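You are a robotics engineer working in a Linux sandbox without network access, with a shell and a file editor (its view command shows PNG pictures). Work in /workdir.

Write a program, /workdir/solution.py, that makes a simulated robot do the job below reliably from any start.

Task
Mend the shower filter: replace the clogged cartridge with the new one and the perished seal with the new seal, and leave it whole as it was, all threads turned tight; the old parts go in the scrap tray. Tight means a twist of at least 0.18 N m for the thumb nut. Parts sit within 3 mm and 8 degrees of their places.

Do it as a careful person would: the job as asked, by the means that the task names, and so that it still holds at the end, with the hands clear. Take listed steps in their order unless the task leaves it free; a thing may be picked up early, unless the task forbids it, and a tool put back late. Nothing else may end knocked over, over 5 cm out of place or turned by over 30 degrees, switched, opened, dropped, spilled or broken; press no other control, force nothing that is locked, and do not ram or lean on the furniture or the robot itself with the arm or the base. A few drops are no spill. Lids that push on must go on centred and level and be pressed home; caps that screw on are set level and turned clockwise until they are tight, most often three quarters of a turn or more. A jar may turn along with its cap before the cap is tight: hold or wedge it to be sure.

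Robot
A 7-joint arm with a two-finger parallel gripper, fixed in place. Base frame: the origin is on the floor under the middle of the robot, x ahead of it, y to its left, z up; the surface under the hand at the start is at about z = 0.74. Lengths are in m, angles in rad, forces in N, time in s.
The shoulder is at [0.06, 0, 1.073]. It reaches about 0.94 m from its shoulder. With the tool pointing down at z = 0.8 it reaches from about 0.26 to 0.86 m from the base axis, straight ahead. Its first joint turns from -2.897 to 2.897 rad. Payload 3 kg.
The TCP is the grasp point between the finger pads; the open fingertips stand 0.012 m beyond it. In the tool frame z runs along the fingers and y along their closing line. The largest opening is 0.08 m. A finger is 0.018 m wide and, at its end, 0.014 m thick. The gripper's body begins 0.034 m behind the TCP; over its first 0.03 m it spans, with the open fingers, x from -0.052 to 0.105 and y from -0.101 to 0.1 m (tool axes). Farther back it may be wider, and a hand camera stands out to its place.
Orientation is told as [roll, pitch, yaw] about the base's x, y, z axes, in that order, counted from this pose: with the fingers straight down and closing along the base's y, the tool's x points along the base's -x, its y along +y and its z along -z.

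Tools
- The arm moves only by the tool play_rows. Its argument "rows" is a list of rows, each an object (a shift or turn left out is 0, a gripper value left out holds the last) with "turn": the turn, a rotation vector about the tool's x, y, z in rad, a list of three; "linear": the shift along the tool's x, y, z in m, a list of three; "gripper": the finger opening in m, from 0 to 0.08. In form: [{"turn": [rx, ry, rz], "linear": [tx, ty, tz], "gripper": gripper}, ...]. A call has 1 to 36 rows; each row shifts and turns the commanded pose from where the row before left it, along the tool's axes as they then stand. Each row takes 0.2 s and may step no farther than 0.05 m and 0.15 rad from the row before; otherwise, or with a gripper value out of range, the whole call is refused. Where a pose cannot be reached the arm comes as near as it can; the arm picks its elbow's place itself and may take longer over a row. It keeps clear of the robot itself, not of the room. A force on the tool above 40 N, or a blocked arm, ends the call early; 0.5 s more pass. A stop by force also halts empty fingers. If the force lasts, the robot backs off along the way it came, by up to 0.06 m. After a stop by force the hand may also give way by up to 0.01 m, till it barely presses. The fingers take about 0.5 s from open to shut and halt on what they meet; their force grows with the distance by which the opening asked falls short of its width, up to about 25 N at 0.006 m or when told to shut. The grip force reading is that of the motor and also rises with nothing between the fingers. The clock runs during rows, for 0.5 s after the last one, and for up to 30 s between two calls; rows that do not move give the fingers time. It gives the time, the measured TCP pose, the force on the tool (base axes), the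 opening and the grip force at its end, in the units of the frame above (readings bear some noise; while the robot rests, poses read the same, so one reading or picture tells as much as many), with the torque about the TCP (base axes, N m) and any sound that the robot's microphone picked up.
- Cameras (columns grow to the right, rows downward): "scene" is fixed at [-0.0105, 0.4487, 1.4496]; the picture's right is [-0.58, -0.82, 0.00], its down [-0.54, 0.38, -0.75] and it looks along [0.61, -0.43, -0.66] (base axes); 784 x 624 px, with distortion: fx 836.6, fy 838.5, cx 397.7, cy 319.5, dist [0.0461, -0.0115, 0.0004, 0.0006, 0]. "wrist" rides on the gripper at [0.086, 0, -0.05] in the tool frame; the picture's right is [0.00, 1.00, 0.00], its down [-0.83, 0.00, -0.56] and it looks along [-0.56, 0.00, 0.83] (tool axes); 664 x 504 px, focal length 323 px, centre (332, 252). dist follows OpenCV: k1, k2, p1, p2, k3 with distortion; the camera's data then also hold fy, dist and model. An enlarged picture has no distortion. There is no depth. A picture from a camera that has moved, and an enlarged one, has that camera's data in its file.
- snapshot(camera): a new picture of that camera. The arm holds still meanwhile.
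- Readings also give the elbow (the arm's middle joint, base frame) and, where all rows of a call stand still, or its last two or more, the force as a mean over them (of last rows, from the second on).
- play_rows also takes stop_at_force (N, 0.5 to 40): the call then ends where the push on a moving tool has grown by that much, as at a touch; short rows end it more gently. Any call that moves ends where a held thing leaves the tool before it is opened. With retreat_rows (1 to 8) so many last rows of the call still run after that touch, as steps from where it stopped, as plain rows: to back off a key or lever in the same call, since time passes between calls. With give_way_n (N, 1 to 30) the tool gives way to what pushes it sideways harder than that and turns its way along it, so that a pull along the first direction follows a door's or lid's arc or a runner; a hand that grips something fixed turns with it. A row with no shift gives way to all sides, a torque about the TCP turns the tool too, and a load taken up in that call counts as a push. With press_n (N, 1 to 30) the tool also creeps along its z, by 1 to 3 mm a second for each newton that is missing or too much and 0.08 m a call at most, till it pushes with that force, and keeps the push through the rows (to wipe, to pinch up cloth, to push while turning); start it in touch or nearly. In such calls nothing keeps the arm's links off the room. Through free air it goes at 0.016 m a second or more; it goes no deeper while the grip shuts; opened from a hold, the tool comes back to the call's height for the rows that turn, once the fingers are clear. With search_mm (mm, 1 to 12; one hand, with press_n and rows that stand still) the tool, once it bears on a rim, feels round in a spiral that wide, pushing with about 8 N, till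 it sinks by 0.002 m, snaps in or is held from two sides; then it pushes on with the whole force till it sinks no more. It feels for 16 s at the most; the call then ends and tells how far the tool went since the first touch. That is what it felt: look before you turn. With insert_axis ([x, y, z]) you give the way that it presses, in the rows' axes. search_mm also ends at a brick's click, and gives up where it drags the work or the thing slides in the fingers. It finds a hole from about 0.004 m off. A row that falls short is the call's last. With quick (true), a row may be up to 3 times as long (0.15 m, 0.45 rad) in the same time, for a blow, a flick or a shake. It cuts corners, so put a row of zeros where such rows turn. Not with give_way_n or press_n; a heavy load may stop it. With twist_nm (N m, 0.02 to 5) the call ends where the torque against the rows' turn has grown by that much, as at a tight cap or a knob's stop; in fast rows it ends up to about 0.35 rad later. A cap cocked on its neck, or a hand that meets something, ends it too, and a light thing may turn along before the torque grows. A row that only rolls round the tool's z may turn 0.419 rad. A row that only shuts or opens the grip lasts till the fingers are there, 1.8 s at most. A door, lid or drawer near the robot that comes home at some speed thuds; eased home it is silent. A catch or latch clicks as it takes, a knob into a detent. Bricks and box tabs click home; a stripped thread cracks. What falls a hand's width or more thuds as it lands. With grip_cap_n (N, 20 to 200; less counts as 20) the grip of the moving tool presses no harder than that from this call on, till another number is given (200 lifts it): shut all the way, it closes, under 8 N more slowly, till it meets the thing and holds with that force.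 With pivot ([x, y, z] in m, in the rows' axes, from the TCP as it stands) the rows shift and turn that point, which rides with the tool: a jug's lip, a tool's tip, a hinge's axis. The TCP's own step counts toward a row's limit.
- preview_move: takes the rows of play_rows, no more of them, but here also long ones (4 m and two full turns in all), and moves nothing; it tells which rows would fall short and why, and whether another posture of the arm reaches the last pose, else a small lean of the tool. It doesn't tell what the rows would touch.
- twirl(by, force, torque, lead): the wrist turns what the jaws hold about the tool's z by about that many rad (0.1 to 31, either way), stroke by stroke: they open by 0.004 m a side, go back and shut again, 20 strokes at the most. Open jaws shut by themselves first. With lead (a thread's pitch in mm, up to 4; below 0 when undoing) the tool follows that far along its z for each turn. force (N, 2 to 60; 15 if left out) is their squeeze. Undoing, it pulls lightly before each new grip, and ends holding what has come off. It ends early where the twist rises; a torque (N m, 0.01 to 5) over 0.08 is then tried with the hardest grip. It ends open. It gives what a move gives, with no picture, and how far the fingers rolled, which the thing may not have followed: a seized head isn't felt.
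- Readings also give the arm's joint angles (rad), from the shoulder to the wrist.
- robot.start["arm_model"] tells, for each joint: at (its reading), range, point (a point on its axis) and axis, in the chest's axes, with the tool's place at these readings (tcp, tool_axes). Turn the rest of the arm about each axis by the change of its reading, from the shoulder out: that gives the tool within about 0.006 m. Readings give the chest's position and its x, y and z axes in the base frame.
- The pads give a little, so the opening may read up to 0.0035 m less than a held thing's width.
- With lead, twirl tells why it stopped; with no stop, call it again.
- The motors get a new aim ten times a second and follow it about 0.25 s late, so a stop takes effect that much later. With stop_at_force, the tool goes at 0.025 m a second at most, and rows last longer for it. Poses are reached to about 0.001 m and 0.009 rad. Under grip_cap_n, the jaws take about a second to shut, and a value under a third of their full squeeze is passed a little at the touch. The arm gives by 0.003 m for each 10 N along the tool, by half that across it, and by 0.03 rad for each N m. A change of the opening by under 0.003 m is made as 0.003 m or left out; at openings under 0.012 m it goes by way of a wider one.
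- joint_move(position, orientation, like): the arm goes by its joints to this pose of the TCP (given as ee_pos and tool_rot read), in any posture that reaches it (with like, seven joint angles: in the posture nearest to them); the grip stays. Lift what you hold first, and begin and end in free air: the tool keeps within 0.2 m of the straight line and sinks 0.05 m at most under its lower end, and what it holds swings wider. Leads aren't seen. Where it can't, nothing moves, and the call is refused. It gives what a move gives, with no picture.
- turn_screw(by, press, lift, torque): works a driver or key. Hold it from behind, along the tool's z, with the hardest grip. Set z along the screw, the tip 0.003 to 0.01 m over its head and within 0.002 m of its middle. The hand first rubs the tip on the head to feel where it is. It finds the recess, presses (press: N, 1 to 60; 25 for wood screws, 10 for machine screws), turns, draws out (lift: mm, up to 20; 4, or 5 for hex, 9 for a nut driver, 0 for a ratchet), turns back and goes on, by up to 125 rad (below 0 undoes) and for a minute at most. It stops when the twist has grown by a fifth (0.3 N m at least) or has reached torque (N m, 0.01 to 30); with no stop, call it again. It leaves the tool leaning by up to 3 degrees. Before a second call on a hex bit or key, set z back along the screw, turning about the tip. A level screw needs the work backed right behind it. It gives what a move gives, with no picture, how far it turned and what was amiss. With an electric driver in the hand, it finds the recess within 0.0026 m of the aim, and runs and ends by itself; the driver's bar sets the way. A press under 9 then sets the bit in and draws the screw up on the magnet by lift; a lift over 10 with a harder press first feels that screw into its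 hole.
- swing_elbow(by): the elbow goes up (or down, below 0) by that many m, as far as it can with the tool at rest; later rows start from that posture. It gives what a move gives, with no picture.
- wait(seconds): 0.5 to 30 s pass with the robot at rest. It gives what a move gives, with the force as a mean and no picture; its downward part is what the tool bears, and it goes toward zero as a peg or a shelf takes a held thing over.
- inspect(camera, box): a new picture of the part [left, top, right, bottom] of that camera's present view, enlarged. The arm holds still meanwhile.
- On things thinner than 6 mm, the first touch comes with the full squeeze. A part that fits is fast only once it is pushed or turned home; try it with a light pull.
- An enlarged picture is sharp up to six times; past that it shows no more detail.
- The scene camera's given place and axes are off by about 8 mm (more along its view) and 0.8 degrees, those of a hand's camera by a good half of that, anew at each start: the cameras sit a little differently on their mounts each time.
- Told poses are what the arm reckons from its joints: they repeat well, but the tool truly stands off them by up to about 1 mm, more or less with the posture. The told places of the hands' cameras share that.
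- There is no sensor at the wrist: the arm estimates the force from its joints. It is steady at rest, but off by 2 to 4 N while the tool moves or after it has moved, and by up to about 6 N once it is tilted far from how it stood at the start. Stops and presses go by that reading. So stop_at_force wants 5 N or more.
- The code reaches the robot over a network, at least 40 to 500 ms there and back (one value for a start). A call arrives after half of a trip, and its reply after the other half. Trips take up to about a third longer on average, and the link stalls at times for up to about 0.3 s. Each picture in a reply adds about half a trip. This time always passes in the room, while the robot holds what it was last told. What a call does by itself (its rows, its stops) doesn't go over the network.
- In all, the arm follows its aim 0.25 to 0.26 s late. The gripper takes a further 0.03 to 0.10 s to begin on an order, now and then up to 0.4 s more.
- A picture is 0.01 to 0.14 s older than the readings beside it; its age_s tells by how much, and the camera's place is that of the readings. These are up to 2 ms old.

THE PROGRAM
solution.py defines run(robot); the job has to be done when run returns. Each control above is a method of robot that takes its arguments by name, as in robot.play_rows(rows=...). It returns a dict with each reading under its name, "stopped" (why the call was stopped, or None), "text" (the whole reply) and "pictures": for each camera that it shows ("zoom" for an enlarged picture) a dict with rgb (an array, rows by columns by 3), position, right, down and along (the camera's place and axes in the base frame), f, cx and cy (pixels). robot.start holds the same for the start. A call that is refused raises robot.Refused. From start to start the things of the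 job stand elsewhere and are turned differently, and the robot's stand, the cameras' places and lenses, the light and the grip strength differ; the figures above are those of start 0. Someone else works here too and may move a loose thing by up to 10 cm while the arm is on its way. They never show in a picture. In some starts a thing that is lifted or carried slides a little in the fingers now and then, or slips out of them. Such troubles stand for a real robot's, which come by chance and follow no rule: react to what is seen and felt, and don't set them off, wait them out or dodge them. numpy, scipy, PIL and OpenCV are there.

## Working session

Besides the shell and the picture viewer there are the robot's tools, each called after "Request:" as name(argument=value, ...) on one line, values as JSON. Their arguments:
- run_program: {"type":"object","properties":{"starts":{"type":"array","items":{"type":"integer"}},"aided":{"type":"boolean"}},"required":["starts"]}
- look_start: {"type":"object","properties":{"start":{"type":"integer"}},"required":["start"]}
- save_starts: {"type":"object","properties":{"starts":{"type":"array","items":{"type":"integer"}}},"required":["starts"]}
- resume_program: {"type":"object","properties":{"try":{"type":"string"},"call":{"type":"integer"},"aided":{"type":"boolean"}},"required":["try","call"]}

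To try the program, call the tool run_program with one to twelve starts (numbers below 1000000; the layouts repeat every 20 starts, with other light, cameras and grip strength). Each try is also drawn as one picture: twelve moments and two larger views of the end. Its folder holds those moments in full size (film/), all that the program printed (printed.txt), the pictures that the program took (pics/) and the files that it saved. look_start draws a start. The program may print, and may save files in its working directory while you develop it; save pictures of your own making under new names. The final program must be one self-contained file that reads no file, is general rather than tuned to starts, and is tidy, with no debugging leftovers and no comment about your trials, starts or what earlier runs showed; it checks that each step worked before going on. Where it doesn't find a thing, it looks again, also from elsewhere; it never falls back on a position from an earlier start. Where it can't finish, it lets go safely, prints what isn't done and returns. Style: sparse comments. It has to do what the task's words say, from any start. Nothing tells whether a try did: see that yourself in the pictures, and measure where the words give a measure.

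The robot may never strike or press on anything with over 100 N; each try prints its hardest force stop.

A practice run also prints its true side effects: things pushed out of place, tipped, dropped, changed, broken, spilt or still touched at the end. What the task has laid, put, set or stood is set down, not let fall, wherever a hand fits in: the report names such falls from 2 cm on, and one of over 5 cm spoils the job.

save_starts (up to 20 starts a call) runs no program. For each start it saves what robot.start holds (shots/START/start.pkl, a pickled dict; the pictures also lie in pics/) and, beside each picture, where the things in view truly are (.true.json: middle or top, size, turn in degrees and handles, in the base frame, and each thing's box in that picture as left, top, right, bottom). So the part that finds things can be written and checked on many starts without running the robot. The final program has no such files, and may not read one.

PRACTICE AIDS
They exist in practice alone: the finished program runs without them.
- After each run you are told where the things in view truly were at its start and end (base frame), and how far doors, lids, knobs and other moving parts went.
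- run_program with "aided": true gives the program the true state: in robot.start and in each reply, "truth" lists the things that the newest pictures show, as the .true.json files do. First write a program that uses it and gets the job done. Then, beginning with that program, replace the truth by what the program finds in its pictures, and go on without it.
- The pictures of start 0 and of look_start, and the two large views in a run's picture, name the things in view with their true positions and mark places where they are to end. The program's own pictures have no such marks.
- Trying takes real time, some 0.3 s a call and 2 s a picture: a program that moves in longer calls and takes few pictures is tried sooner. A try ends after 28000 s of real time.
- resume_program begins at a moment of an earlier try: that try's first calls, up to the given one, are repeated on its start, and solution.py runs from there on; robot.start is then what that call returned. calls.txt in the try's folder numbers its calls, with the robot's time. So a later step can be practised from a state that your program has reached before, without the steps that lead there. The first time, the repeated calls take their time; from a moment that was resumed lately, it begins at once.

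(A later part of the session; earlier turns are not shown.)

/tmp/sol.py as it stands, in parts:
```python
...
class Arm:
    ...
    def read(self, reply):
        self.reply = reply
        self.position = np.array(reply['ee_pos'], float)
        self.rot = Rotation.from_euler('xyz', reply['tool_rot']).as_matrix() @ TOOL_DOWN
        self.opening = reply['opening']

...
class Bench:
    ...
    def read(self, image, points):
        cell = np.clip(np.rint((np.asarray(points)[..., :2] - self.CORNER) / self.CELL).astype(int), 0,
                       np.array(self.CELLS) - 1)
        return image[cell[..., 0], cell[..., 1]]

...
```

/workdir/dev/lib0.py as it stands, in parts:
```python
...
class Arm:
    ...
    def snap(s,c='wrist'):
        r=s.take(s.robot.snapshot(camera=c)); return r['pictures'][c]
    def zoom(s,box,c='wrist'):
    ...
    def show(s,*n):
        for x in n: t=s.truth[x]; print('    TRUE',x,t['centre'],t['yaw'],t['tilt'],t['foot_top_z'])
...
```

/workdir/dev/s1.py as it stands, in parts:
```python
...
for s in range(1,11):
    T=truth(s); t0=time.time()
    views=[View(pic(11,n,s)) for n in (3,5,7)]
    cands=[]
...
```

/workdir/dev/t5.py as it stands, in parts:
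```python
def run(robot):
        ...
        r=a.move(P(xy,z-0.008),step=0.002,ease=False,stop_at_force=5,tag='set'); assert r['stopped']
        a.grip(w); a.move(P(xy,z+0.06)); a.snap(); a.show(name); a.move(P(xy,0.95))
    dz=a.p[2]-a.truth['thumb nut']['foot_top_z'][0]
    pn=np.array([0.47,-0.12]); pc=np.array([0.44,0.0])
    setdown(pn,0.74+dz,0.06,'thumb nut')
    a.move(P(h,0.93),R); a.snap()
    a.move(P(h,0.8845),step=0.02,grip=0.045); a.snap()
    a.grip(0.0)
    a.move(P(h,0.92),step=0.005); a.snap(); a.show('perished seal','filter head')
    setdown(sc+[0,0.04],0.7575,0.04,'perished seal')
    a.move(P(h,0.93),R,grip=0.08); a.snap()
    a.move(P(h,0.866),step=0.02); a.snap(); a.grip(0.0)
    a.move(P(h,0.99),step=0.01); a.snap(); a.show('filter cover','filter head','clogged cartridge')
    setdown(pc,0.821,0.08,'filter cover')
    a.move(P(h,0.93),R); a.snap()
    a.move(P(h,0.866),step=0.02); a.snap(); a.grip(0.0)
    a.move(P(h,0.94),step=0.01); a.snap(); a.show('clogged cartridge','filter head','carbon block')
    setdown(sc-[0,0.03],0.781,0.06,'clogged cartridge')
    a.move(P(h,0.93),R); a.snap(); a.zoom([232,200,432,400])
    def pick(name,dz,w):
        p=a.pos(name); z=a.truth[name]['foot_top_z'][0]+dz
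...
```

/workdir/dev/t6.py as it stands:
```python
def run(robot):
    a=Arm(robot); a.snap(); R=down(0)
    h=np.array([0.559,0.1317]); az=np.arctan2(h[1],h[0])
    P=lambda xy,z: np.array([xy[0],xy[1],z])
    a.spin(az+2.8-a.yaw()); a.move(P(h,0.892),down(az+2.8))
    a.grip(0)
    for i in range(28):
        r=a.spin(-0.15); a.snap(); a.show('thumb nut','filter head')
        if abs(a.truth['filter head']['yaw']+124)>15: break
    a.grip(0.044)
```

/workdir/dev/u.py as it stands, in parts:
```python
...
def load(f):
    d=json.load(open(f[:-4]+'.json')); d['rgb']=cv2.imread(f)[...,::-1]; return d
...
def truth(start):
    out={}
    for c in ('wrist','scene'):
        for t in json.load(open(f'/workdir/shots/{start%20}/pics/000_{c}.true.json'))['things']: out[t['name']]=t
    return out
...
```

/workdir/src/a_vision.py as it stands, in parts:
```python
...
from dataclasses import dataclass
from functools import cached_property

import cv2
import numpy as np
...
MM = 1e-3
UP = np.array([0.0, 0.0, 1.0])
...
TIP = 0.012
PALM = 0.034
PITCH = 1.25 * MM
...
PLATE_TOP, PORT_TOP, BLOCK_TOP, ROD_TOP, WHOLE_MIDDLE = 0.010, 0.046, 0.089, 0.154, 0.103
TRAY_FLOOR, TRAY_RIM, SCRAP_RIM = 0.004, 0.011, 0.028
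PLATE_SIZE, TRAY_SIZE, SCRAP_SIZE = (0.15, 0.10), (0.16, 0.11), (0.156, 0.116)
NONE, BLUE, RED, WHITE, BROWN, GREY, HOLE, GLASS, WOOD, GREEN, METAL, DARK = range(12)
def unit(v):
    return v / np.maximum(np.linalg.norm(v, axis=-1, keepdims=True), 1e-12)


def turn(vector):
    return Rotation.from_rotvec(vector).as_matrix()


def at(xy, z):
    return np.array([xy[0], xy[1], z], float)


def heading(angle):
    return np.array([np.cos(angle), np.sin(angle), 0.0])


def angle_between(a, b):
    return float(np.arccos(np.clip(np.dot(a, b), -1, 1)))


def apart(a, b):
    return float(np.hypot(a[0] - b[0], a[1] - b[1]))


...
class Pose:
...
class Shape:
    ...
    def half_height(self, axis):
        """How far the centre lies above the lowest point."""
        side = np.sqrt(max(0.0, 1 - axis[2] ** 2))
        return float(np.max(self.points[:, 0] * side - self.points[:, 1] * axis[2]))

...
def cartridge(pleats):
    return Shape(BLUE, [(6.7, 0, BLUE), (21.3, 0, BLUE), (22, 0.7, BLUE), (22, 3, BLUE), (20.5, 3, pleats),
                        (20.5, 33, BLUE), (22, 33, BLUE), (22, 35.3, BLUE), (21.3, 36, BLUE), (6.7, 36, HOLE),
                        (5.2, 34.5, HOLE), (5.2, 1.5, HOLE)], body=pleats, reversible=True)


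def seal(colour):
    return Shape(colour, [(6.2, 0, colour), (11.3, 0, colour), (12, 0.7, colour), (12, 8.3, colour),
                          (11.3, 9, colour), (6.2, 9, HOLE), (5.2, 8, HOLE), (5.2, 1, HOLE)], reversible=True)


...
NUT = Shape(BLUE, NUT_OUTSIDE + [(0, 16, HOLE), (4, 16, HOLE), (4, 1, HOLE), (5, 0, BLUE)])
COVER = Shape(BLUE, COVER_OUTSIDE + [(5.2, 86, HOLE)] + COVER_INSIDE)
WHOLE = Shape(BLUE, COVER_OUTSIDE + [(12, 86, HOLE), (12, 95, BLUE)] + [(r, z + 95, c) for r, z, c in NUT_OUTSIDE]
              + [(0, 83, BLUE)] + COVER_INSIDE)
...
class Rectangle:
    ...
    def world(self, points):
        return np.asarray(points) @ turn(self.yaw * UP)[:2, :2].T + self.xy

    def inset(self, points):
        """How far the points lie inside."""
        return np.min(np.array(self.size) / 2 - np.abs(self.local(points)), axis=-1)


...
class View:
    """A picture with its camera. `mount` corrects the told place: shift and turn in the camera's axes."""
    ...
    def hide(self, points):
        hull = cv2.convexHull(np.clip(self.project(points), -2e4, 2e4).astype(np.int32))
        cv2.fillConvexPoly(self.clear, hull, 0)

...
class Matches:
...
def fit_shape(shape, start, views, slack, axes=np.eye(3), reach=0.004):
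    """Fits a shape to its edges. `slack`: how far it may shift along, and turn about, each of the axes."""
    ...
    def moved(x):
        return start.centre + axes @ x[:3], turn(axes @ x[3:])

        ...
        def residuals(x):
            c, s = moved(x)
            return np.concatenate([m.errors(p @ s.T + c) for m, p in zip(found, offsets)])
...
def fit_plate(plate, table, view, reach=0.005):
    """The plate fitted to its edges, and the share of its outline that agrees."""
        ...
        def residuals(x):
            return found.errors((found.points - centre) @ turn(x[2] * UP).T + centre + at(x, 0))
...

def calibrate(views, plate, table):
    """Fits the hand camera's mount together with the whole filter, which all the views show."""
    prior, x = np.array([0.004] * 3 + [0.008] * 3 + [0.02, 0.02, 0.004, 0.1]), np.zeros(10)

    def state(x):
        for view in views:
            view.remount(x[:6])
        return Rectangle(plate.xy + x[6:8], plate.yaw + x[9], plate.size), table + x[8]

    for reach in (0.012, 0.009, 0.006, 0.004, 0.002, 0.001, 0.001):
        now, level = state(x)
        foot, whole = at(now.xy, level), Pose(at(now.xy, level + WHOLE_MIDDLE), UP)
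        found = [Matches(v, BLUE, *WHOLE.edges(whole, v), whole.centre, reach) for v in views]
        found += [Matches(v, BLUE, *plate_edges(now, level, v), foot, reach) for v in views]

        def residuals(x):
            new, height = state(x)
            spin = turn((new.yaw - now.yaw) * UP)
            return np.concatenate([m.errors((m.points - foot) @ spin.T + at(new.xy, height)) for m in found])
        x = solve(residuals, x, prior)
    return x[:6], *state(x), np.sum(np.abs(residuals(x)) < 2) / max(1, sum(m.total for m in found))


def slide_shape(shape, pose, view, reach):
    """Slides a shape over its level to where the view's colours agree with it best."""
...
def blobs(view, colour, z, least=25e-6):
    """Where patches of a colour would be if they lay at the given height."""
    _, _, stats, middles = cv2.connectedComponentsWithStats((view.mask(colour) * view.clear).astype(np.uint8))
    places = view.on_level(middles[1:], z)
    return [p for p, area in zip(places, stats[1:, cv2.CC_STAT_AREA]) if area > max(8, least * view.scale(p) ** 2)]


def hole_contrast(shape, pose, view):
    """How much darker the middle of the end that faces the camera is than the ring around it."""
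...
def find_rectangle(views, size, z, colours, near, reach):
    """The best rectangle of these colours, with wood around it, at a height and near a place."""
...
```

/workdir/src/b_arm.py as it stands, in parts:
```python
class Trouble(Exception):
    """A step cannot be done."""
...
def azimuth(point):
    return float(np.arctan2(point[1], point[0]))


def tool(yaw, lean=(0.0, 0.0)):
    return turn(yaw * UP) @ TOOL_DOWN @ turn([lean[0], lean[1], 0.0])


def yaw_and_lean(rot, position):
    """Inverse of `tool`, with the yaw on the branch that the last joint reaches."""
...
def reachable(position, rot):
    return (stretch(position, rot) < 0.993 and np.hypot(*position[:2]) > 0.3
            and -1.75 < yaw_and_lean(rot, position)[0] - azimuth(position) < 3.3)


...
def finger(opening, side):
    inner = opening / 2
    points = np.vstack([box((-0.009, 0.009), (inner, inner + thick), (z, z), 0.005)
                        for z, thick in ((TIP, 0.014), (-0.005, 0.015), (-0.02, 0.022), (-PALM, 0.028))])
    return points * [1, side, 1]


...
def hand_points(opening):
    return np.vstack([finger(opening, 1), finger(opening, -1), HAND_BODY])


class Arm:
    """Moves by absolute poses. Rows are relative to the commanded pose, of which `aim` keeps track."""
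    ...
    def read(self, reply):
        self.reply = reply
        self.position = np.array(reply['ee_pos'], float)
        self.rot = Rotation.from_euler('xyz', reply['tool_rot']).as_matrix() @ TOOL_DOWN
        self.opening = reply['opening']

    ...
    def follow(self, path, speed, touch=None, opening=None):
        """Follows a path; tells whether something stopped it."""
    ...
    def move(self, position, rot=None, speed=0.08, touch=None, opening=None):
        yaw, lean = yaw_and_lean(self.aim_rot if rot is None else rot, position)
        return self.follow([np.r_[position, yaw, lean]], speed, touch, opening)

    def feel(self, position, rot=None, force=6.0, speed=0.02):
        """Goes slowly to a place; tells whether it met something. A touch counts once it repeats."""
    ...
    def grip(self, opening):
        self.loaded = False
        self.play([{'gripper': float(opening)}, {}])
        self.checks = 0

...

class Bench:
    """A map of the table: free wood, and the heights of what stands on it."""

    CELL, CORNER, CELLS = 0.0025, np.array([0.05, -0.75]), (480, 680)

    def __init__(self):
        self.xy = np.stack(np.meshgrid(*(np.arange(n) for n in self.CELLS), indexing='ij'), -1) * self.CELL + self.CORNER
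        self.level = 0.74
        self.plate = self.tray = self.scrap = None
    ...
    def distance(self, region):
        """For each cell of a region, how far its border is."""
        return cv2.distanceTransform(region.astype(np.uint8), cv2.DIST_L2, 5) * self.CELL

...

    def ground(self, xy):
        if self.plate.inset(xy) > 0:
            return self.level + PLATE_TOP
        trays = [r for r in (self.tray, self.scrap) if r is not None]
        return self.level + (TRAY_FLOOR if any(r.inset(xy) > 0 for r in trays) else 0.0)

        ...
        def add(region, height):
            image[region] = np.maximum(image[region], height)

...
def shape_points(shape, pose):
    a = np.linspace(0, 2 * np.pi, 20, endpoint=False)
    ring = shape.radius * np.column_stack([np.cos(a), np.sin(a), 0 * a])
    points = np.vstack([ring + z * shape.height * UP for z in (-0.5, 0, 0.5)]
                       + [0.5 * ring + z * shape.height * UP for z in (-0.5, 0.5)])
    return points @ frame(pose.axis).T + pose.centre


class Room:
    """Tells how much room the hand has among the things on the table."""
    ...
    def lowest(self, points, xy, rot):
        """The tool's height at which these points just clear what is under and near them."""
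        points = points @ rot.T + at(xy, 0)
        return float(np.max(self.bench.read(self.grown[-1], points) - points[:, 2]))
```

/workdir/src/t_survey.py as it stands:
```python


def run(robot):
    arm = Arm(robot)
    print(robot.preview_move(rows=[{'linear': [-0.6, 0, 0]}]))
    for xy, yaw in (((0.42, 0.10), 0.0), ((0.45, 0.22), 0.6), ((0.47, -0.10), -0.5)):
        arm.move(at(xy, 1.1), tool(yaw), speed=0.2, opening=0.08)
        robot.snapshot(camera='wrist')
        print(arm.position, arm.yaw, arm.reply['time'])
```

View /workdir/dev/m.png

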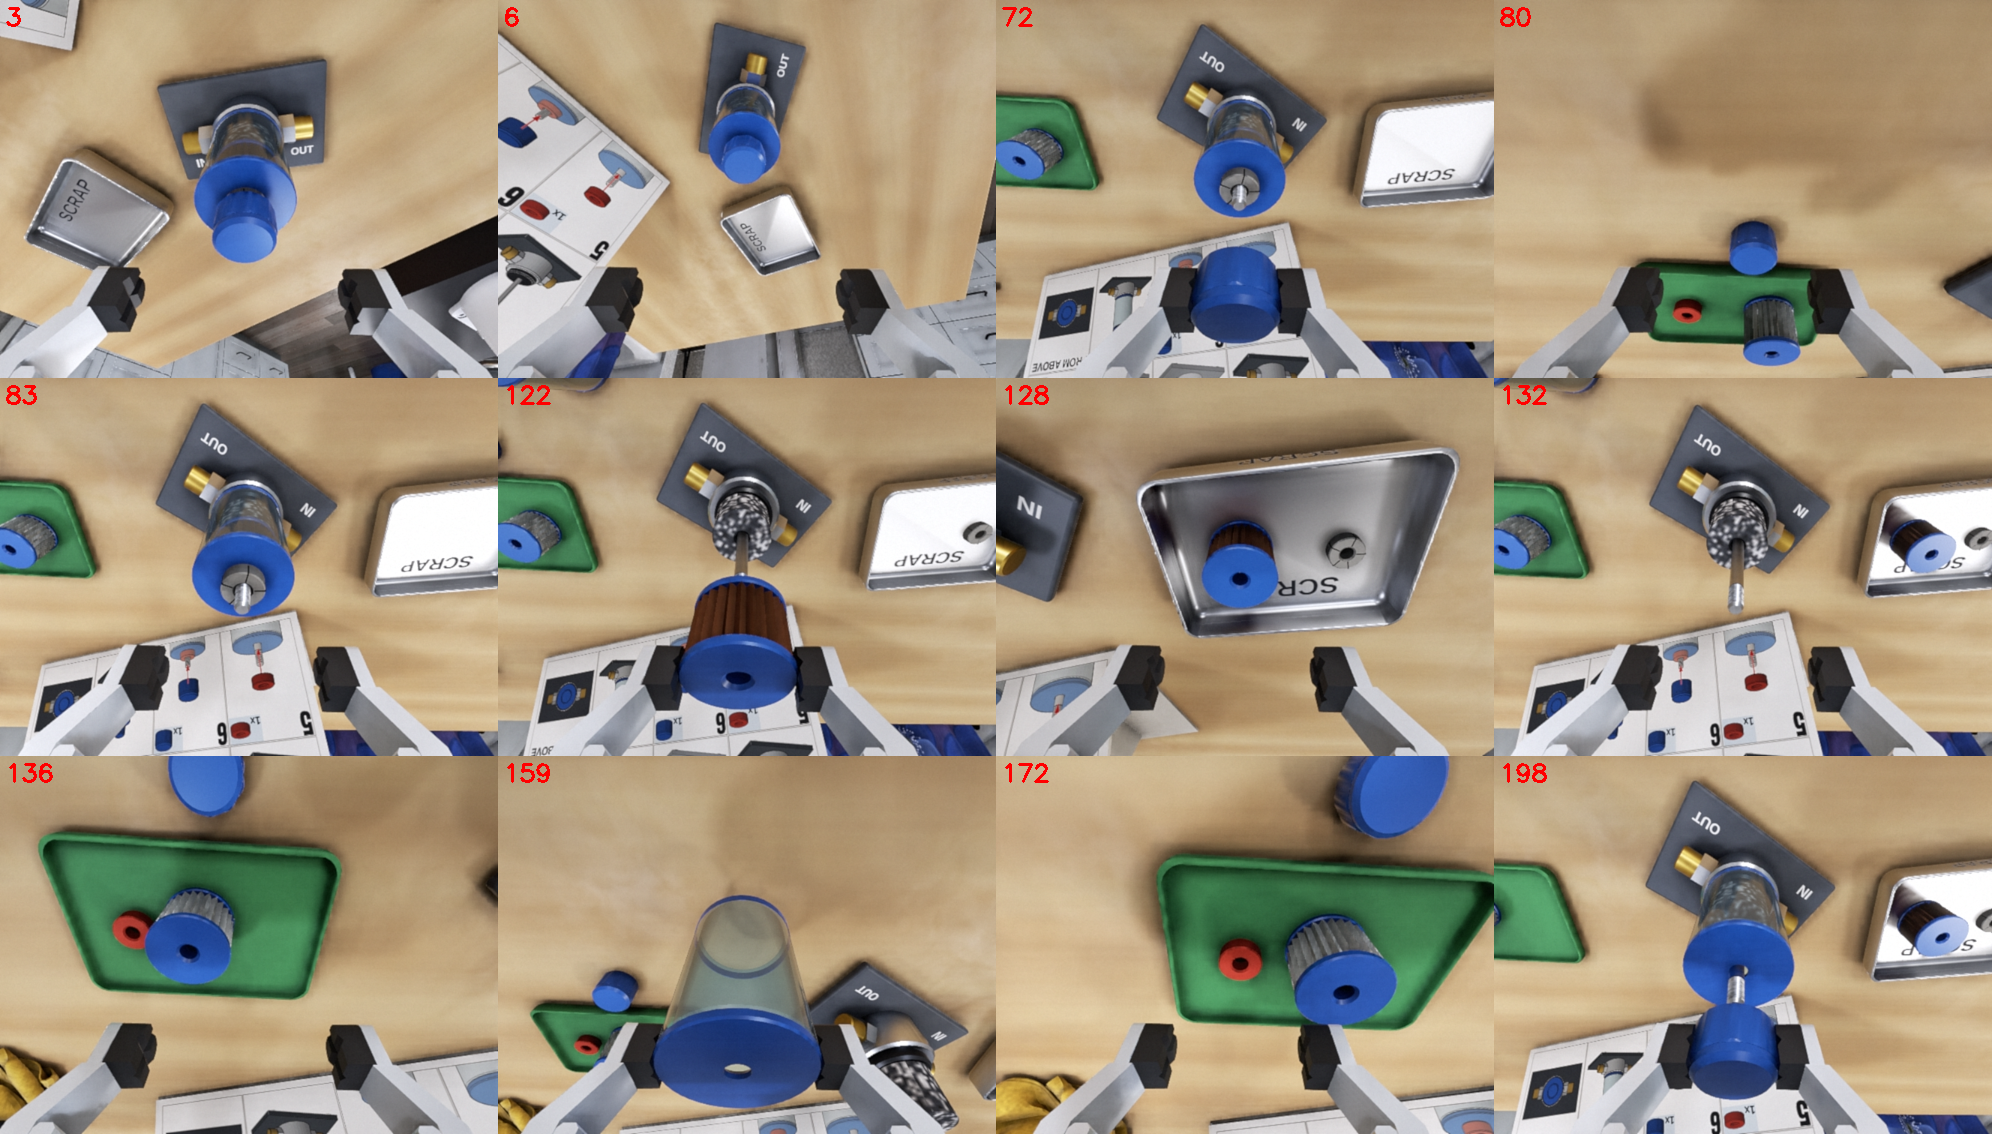

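```bash
cd /workdir/dev; cat ../runs/011_start1/calls.txt; cat >> u.py <<'EOF'
def pics(run,start,cam='wrist'):
    return [load(f) for f in sorted(glob.glob(f'/workdir/runs/{run:03d}_start{start}/pics/*_{cam}.png'))]
EOF
sed -i 's/views=\[View(pic(11,n,s)) for n in (3,5,7)\]/views=[View(p) for p in pics(11,s)[1:]]/' s1.py; python3 s1.py
```

```text
1 0.1 s preview_move
2 1.8 s play_rows
3 1.9 s snapshot
4 4.3 s play_rows
5 4.4 s snapshot
6 7.6 s play_rows
7 7.8 s snapshot
1 [np.float64(0.63), np.float64(0.06), np.float64(0.04)] 9 plate 5mm -1deg 0.72 tray 7mm 1deg 0.74 scrap 24mm 1deg 0.58 0.5Traceback (most recent call last):
  File "/workdir/dev/s1.py", line 19, in <module>
    print(s,[round(x[0],2) for x in cands[:3]],f"{apart(c,T['filter head']['centre'])*1e3:.0f}",'plate',err(b.plate,T['filter head']),round(ps,2),'tray',err(b.tray,T['filter tray']),round(ts,2),'scrap',err(b.scrap,T['scrap']),round(ss,2),round(time.time()-t0,1))
                                                                                                                                                                    ~^^^^^^^^^^^^^^^
KeyError: 'filter tray'
```

```bash
cd /workdir/dev; python3 - <<'EOF'
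import re
s=open('s1.py').read()
s=s.replace("T=truth(s); t0=time.time()","T=truth(s); t0=time.time()\n    a,c=T['new cartridge'],T['new seal']; T.setdefault('filter tray',{'centre':np.array(a['centre'])*4/7+np.array(c['centre'])*3/7,'yaw':a['yaw']})").replace("round(x[0],2)","round(float(x[0]),2)")
open('s1.py','w').write(s)
EOF
python3 s1.py
```

```text
1 [0.63, 0.06, 0.04] 9 plate 5mm -1deg 0.72 tray 7mm 1deg 0.74 scrap 24mm 1deg 0.58 0.5
2 [0.79, 0.06, 0.05] 12 plate 7mm 0deg 0.64 tray 8mm 0deg 0.75 scrap 19mm -1deg 0.62 0.4
3 [0.91, -0.0, -0.04] 5 plate 7mm 0deg 0.69 tray 2mm 1deg 0.75 scrap 9mm -1deg 0.64 0.4
4 [0.84, 0.0, -0.01] 11 plate 9mm -1deg 0.64 tray 11mm -1deg 0.76 scrap 14mm -1deg 0.73 0.5
5 [0.93, 0.01, 0.01] 8 plate 5mm 1deg 0.63 tray 9mm 1deg 0.77 scrap 10mm 2deg 0.68 0.4
6 [0.88, -0.03, -0.1] 7 plate 8mm -1deg 0.7 tray 5mm 0deg 0.81 scrap 10mm -1deg 0.64 0.4
7 [0.64, 0.08, 0.07] 3 plate 6mm 2deg 0.67 tray 4mm 0deg 0.71 scrap 9mm 0deg 0.66 0.4
8 [0.4, 0.09, 0.03] 4 plate 4mm 1deg 0.73 tray 6mm 0deg 0.69 scrap 12mm -6deg 0.62 0.4
9 [0.93, 0.05, -0.04] 5 plate 5mm 0deg 0.73 tray 5mm 0deg 0.81 scrap 9mm -1deg 0.72 0.4
10 [0.92, 0.1, 0.04] 4 plate 4mm 1deg 0.7 tray 6mm 0deg 0.81 scrap 6mm -5deg 0.74 0.5
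```

View /workdir/dev/m.png

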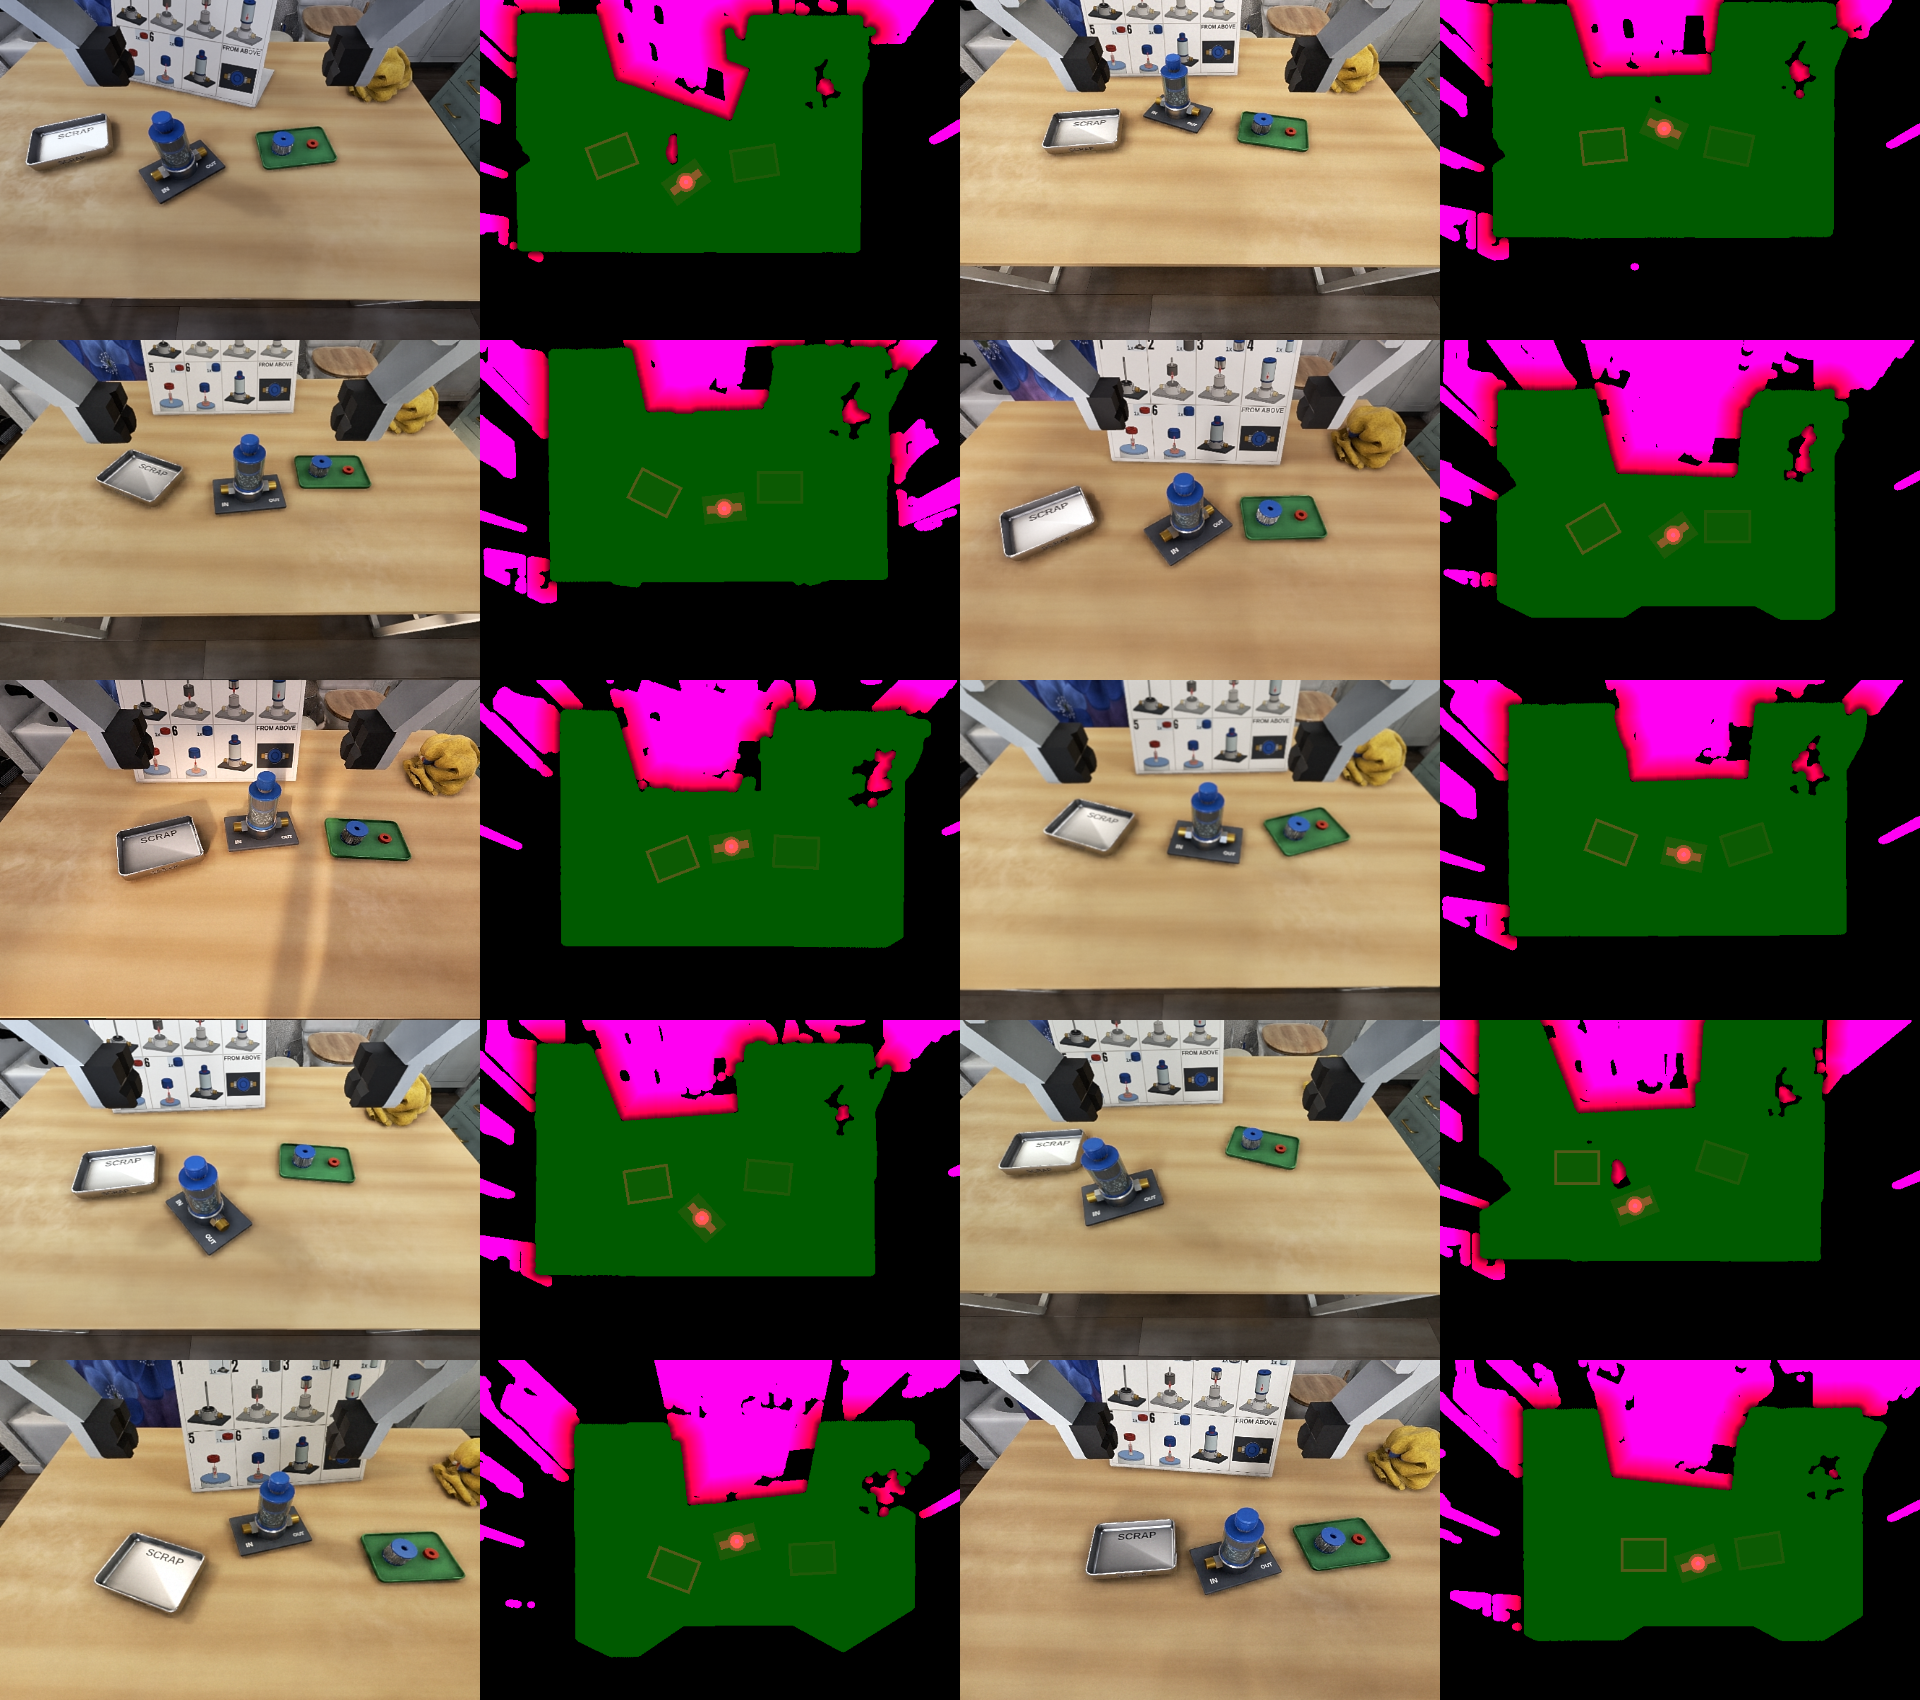

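```bash
cd /workdir; rm src/t_survey.py; python3 - <<'EOF'
s=open('src/a_vision.py').read()
s=s.replace('''def calibrate(views, plate, table):
    """Fits the hand camera's mount together with the whole filter, which all the views show."""
    prior, x = np.array([0.004] * 3 + [0.008] * 3 + [0.02, 0.02, 0.004, 0.1]), np.zeros(10)
''','''def calibrate(views, plate, table, table_slack):
    """Fits the hand camera's mount together with the whole filter, which all the views show."""
    prior, x = np.array([0.004] * 3 + [0.008] * 3 + [0.02, 0.02, table_slack, 0.1]), np.zeros(10)
''')
s=s.replace('''    return x[:6], *state(x), np.sum(np.abs(residuals(x)) < 2) / max(1, sum(m.total for m in found))
''','''    return x[:6], *state(x)
''')
s+='''

def find_filter(views, table):
    """The base plate under the assembled filter, or None."""
    best, centre = 0.25, None
    for spot in (p for view in views for p in blobs(view, BLUE, table + 0.135, 2e-4) if 0.3 < np.hypot(*p[:2]) < 0.9):
        fits = [slide_shape(WHOLE, Pose(at(spot, table + WHOLE_MIDDLE), UP), view, 0.04) for view in views]
        fits = sorted(fits, key=lambda fit: fit.score)[-2:]
        score = np.mean([fit.score for fit in fits]) - 5 * apart(fits[0].centre, fits[1].centre)
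        if score > best:
            best, centre = score, (fits[0].centre + fits[1].centre) / 2
    if centre is None:
        return None
    return Rectangle(centre[:2], find_rectangle(views, PLATE_SIZE, table + PLATE_TOP, [DARK], centre, 0.01)[0].yaw,
                     PLATE_SIZE)
'''
open('src/a_vision.py','w').write(s)
s=open('src/b_arm.py').read()
s=s.replace('''class Bench:''','''class Eyes:
    """Takes pictures, with the fingers masked out."""

    def __init__(self, robot, arm):
        self.robot, self.arm, self.mount = robot, arm, np.zeros(6)
        view = View(robot.start['pictures']['wrist'])
        self.place, self.axes = (view.origin - arm.position) @ arm.rot, arm.rot.T @ view.axes
        self.focal, self.size = view.focal[0], np.array(view.rgb.shape[1::-1])

    def look(self, centre=None, radius=0.0):
        """The hand camera's view, enlarged around a place if one is given."""
        arm = self.arm
        if centre is None:
            picture = self.robot.snapshot(camera='wrist')['pictures']['wrist']
        else:
            ray = ((centre - arm.position) @ arm.rot - self.place) @ self.axes
            scale = self.focal / max(ray[2], 0.03)
            half = self.size / 2 * np.clip(2 * radius * scale / self.size[1], 0.2, 0.95)
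            middle = np.clip(ray[:2] * scale + self.size / 2, half, self.size - half)
            corners = np.rint(np.r_[middle - half, middle + half]).astype(int).tolist()
            picture = self.robot.inspect(camera='wrist', box=corners)['pictures']['zoom']
        view = View(picture, self.mount)
        for side in (-1, 1):
            view.hide((finger(arm.opening, side) * [1.15, 1, 1.1]) @ arm.rot.T + arm.position)
        return view

    def scene(self):
        view = View(self.robot.snapshot(camera='scene')['pictures']['scene'])
        view.hide(hand_points(self.arm.opening) @ self.arm.rot.T + self.arm.position)
        return view


class Bench:''')
open('src/b_arm.py','w').write(s)
EOF
cat > src/c_job.py <<'EOF'


@dataclass(eq=False)
class Part:
    name: str
    shape: Shape
    seat: float  # its underside above the table, when it is in the filter
    hold: float  # the TCP above its underside
    pose: Pose = None

    @property
    def gape(self):
        return min(2 * self.shape.radius + 0.014, 0.08)


LOOKOUTS = (((0.42, 0.10), 0.0), ((0.45, 0.22), 0.6), ((0.47, -0.10), -0.5))
YAWS = np.arange(-1.6, 3.1, 0.2)
LEANS = np.radians(np.arange(-25, 51, 5))
HOVER = 0.045
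STROKE_FROM, STROKE = -1.4, 4.2
LEAD = PITCH * STROKE / (2 * np.pi)
THREAD = 7 * MM
SURE = 0.45


class Job:
    def __init__(self, robot):
        self.robot, self.arm, self.bench = robot, Arm(robot), Bench()
        self.eyes = Eyes(robot, self.arm)
        self.nut = Part('thumb nut', NUT, 0.140, 0.0135)
        self.cover = Part('cover', COVER, 0.045, 0.080)
        self.old_seal = Part('perished seal', seal(GREY), 0.131, 0.0135)
        self.new_seal = Part('new seal', seal(RED), 0.131, 0.0135)
        self.old_cartridge = Part('clogged cartridge', cartridge(BROWN), 0.089, 0.0355)
        self.new_cartridge = Part('new cartridge', cartridge(WHITE), 0.089, 0.0355)
        self.stack = [self.old_cartridge, self.cover, self.old_seal, self.nut]
        self.parts = self.stack + [self.new_cartridge, self.new_seal]
        self.held = self.in_hand = None

    # What stands where

    def on_rod(self, part, rise=0.0):
        return Pose(at(self.bench.plate.xy, self.bench.level + part.seat + part.shape.height / 2 + rise), UP)

    def resting(self, part, xy, axis=UP):
        return Pose(at(xy, self.bench.ground(xy) + part.shape.half_height(axis)), axis)

    def set_plate(self, plate):
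        self.bench.plate = plate
        for part in self.stack:
            part.pose = Pose(at(plate.xy, (part.pose or self.on_rod(part)).centre[2]), UP)

    def others(self, part):
        return [p for p in self.parts if p.pose is not None and p is not part and p is not self.held]

    def room(self, without=None):
        return Room(self.bench, [(p.shape, p.pose) for p in self.others(without)])

    def held_pose(self):
        arm = self.arm
        return Pose(arm.position + arm.rot @ self.in_hand.centre, arm.rot @ self.in_hand.axis)

    def moving_points(self, opening):
        held = [shape_points(self.held.shape, self.in_hand)] if self.held else []
        return np.vstack([hand_points(opening)] + held)

    # Looking

    def look(self):
        view = self.eyes.look()
        if self.held:
            view.hide(shape_points(self.held.shape, self.held_pose()))
        return view

    def look_at(self, part, centre, margin=0.02):
        """A close view of a part, with the parts in front of it masked out."""
        view = self.eyes.look(centre, part.shape.size + margin)
        for other in self.others(part) if part not in self.stack + [self.held] else []:
            if np.linalg.norm(other.pose.centre - view.origin) < np.linalg.norm(centre - view.origin):
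                view.hide(shape_points(other.shape, other.pose))
        return view

    def survey(self):
        """Finds everything, and calibrates the hand's camera on the filter."""
        arm, bench = self.arm, self.bench
        arm.move(at(arm.aim, bench.level + 0.36), speed=0.15, opening=0.08)
        for shift in ((0, 0), (0.05, 0.08), (-0.03, -0.12), (0.1, 0)):
            views = []
            for xy, yaw in LOOKOUTS:
                arm.move(at(np.add(xy, shift), bench.level + 0.36), tool(yaw), speed=0.2, opening=0.08)
                views.append(self.look())
            plate = find_filter(views, bench.level)
            if plate is not None and self.measure_filter(plate, views) and self.find_trays(views):
                break
        else:
            raise Trouble('the filter and the trays were not found')
        bench.survey(views)
        for part in (self.new_cartridge, self.new_seal):
            part.pose = next(iter(self.candidates(part, views[2])), None)

    def measure_filter(self, plate, views):
        arm, bench, close = self.arm, self.bench, []
        for yaw, height in ((2.9, 0.26), (1.4, 0.195), (0.0, 0.26), (STROKE_FROM, 0.195)):
            arm.move(at(plate.xy, bench.level + height), tool(azimuth(plate.xy) + yaw), speed=0.2)
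            close.append(self.look())
        views += close
        _, plate, level = calibrate(views, plate, bench.level, 0.004)
        whole = Pose(at(plate.xy, level + WHOLE_MIDDLE), UP)
        if min(fit_shape(WHOLE, whole, [view], np.zeros(6), reach=0.002).score for view in close) < 0.4:
            return False
        touch = self.old_seal.seat + TIP
        arm.move(at(plate.xy, level + 0.195), opening=self.nut.gape)
        if arm.feel(at(plate.xy, level + touch + 0.005)) or not arm.feel(at(plate.xy, level + touch - 0.006), speed=0.006):
            arm.move(at(plate.xy, level + 0.26))
            return False
        level = arm.position[2] - touch
        arm.move(at(plate.xy, level + 0.195))
        self.eyes.mount, plate, bench.level = calibrate(views, plate, level, 0.0002)
        self.set_plate(plate)
        return True

    def find_trays(self, views):
        bench = self.bench
        bench.tray, green = find_rectangle(views, TRAY_SIZE, bench.level + 0.008, [GREEN], bench.plate.xy, 0.45)
        bench.scrap, metal = find_rectangle(views, SCRAP_SIZE, bench.level + SCRAP_RIM, [METAL], bench.plate.xy, 0.45)
        return min(green, metal) > 0.35

    def check_plate(self):
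        """Measures anew where the filter stands; tells how far it has moved."""
        bench, old = self.bench, self.bench.plate
        for attempt in range(3):
            view = self.look()
            plate, share = fit_plate(old, bench.level, view)
            if share < 0.55:
                rough = find_rectangle([view], PLATE_SIZE, bench.level + PLATE_TOP, [DARK], old.xy, 0.12)[0]
                plate, share = max((plate, share), fit_plate(rough, bench.level, view, 0.012), key=lambda f: f[1])
            if share > SURE:
                self.set_plate(plate)
                return apart(plate.xy, old.xy)
            self.travel(at(old.xy, bench.level + 0.28), tool(azimuth(old.xy) + 1.3 * attempt))
        raise Trouble('the filter is not to be seen')

    def check_scrap(self):
        bench, old = self.bench, self.bench.scrap
        scrap, score = find_rectangle([self.look()], SCRAP_SIZE, bench.level + SCRAP_RIM, [METAL], old.xy, 0.12)
        if score < 0.3:
            scrap, score = find_rectangle([self.eyes.scene()], SCRAP_SIZE, bench.level + SCRAP_RIM, [METAL], old.xy, 0.12)
        if score > 0.3:
            bench.scrap = scrap
        return apart(bench.scrap.xy, old.xy)

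    def axes_at_rest(self, part):
        ends = 1 if part.shape.reversible else 2
        return [UP, -UP][:ends] + [heading(a) for a in np.arange(0, ends * np.pi, np.pi / 8)]

    def candidates(self, part, view):
        """Where a loose part may lie by one view, the likeliest place first."""
        shape, bench, found = part.shape, self.bench, []
        for spot in blobs(view, shape.colour, bench.level + shape.height / 2):
            guesses = [slide_shape(shape, self.resting(part, spot, axis), view, 0.02 + shape.size)
                       for axis in self.axes_at_rest(part)] if bench.near_top(spot, 0.03 + shape.height) else []
            for other in self.others(part):
                guesses = [g for g in guesses if apart(g.centre, other.pose.centre) > other.shape.radius]
            found += sorted((g for g in guesses if g.score > 0.1), key=lambda g: -g.score)[:1]
        return sorted(found, key=lambda g: -g.score)

    def refine(self, part, guess, views):
        """Fits a part that rests as guessed."""
        rough = slide_shape(part.shape, guess, views[-1], 0.015)
        lying = abs(guess.axis[2]) < 0.9
        slack = np.array([0.005, 0.005, 0.0003, 0, 0, 0.2 * lying])
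        pose = max((fit_shape(part.shape, start, views, slack) for start in (guess, rough)), key=lambda p: p.score)
        return pose if rough.score > 0.15 else Pose(guess.centre, guess.axis)

    def examine(self, part, spot):
        """Looks at a place from two sides; the part's pose there, or None."""
        shape, views = part.shape, []
        for position, rot in self.viewpoints(spot, 2):
            self.travel(position, rot, 0.08)
            views.append(self.look_at(part, spot, 0.045))
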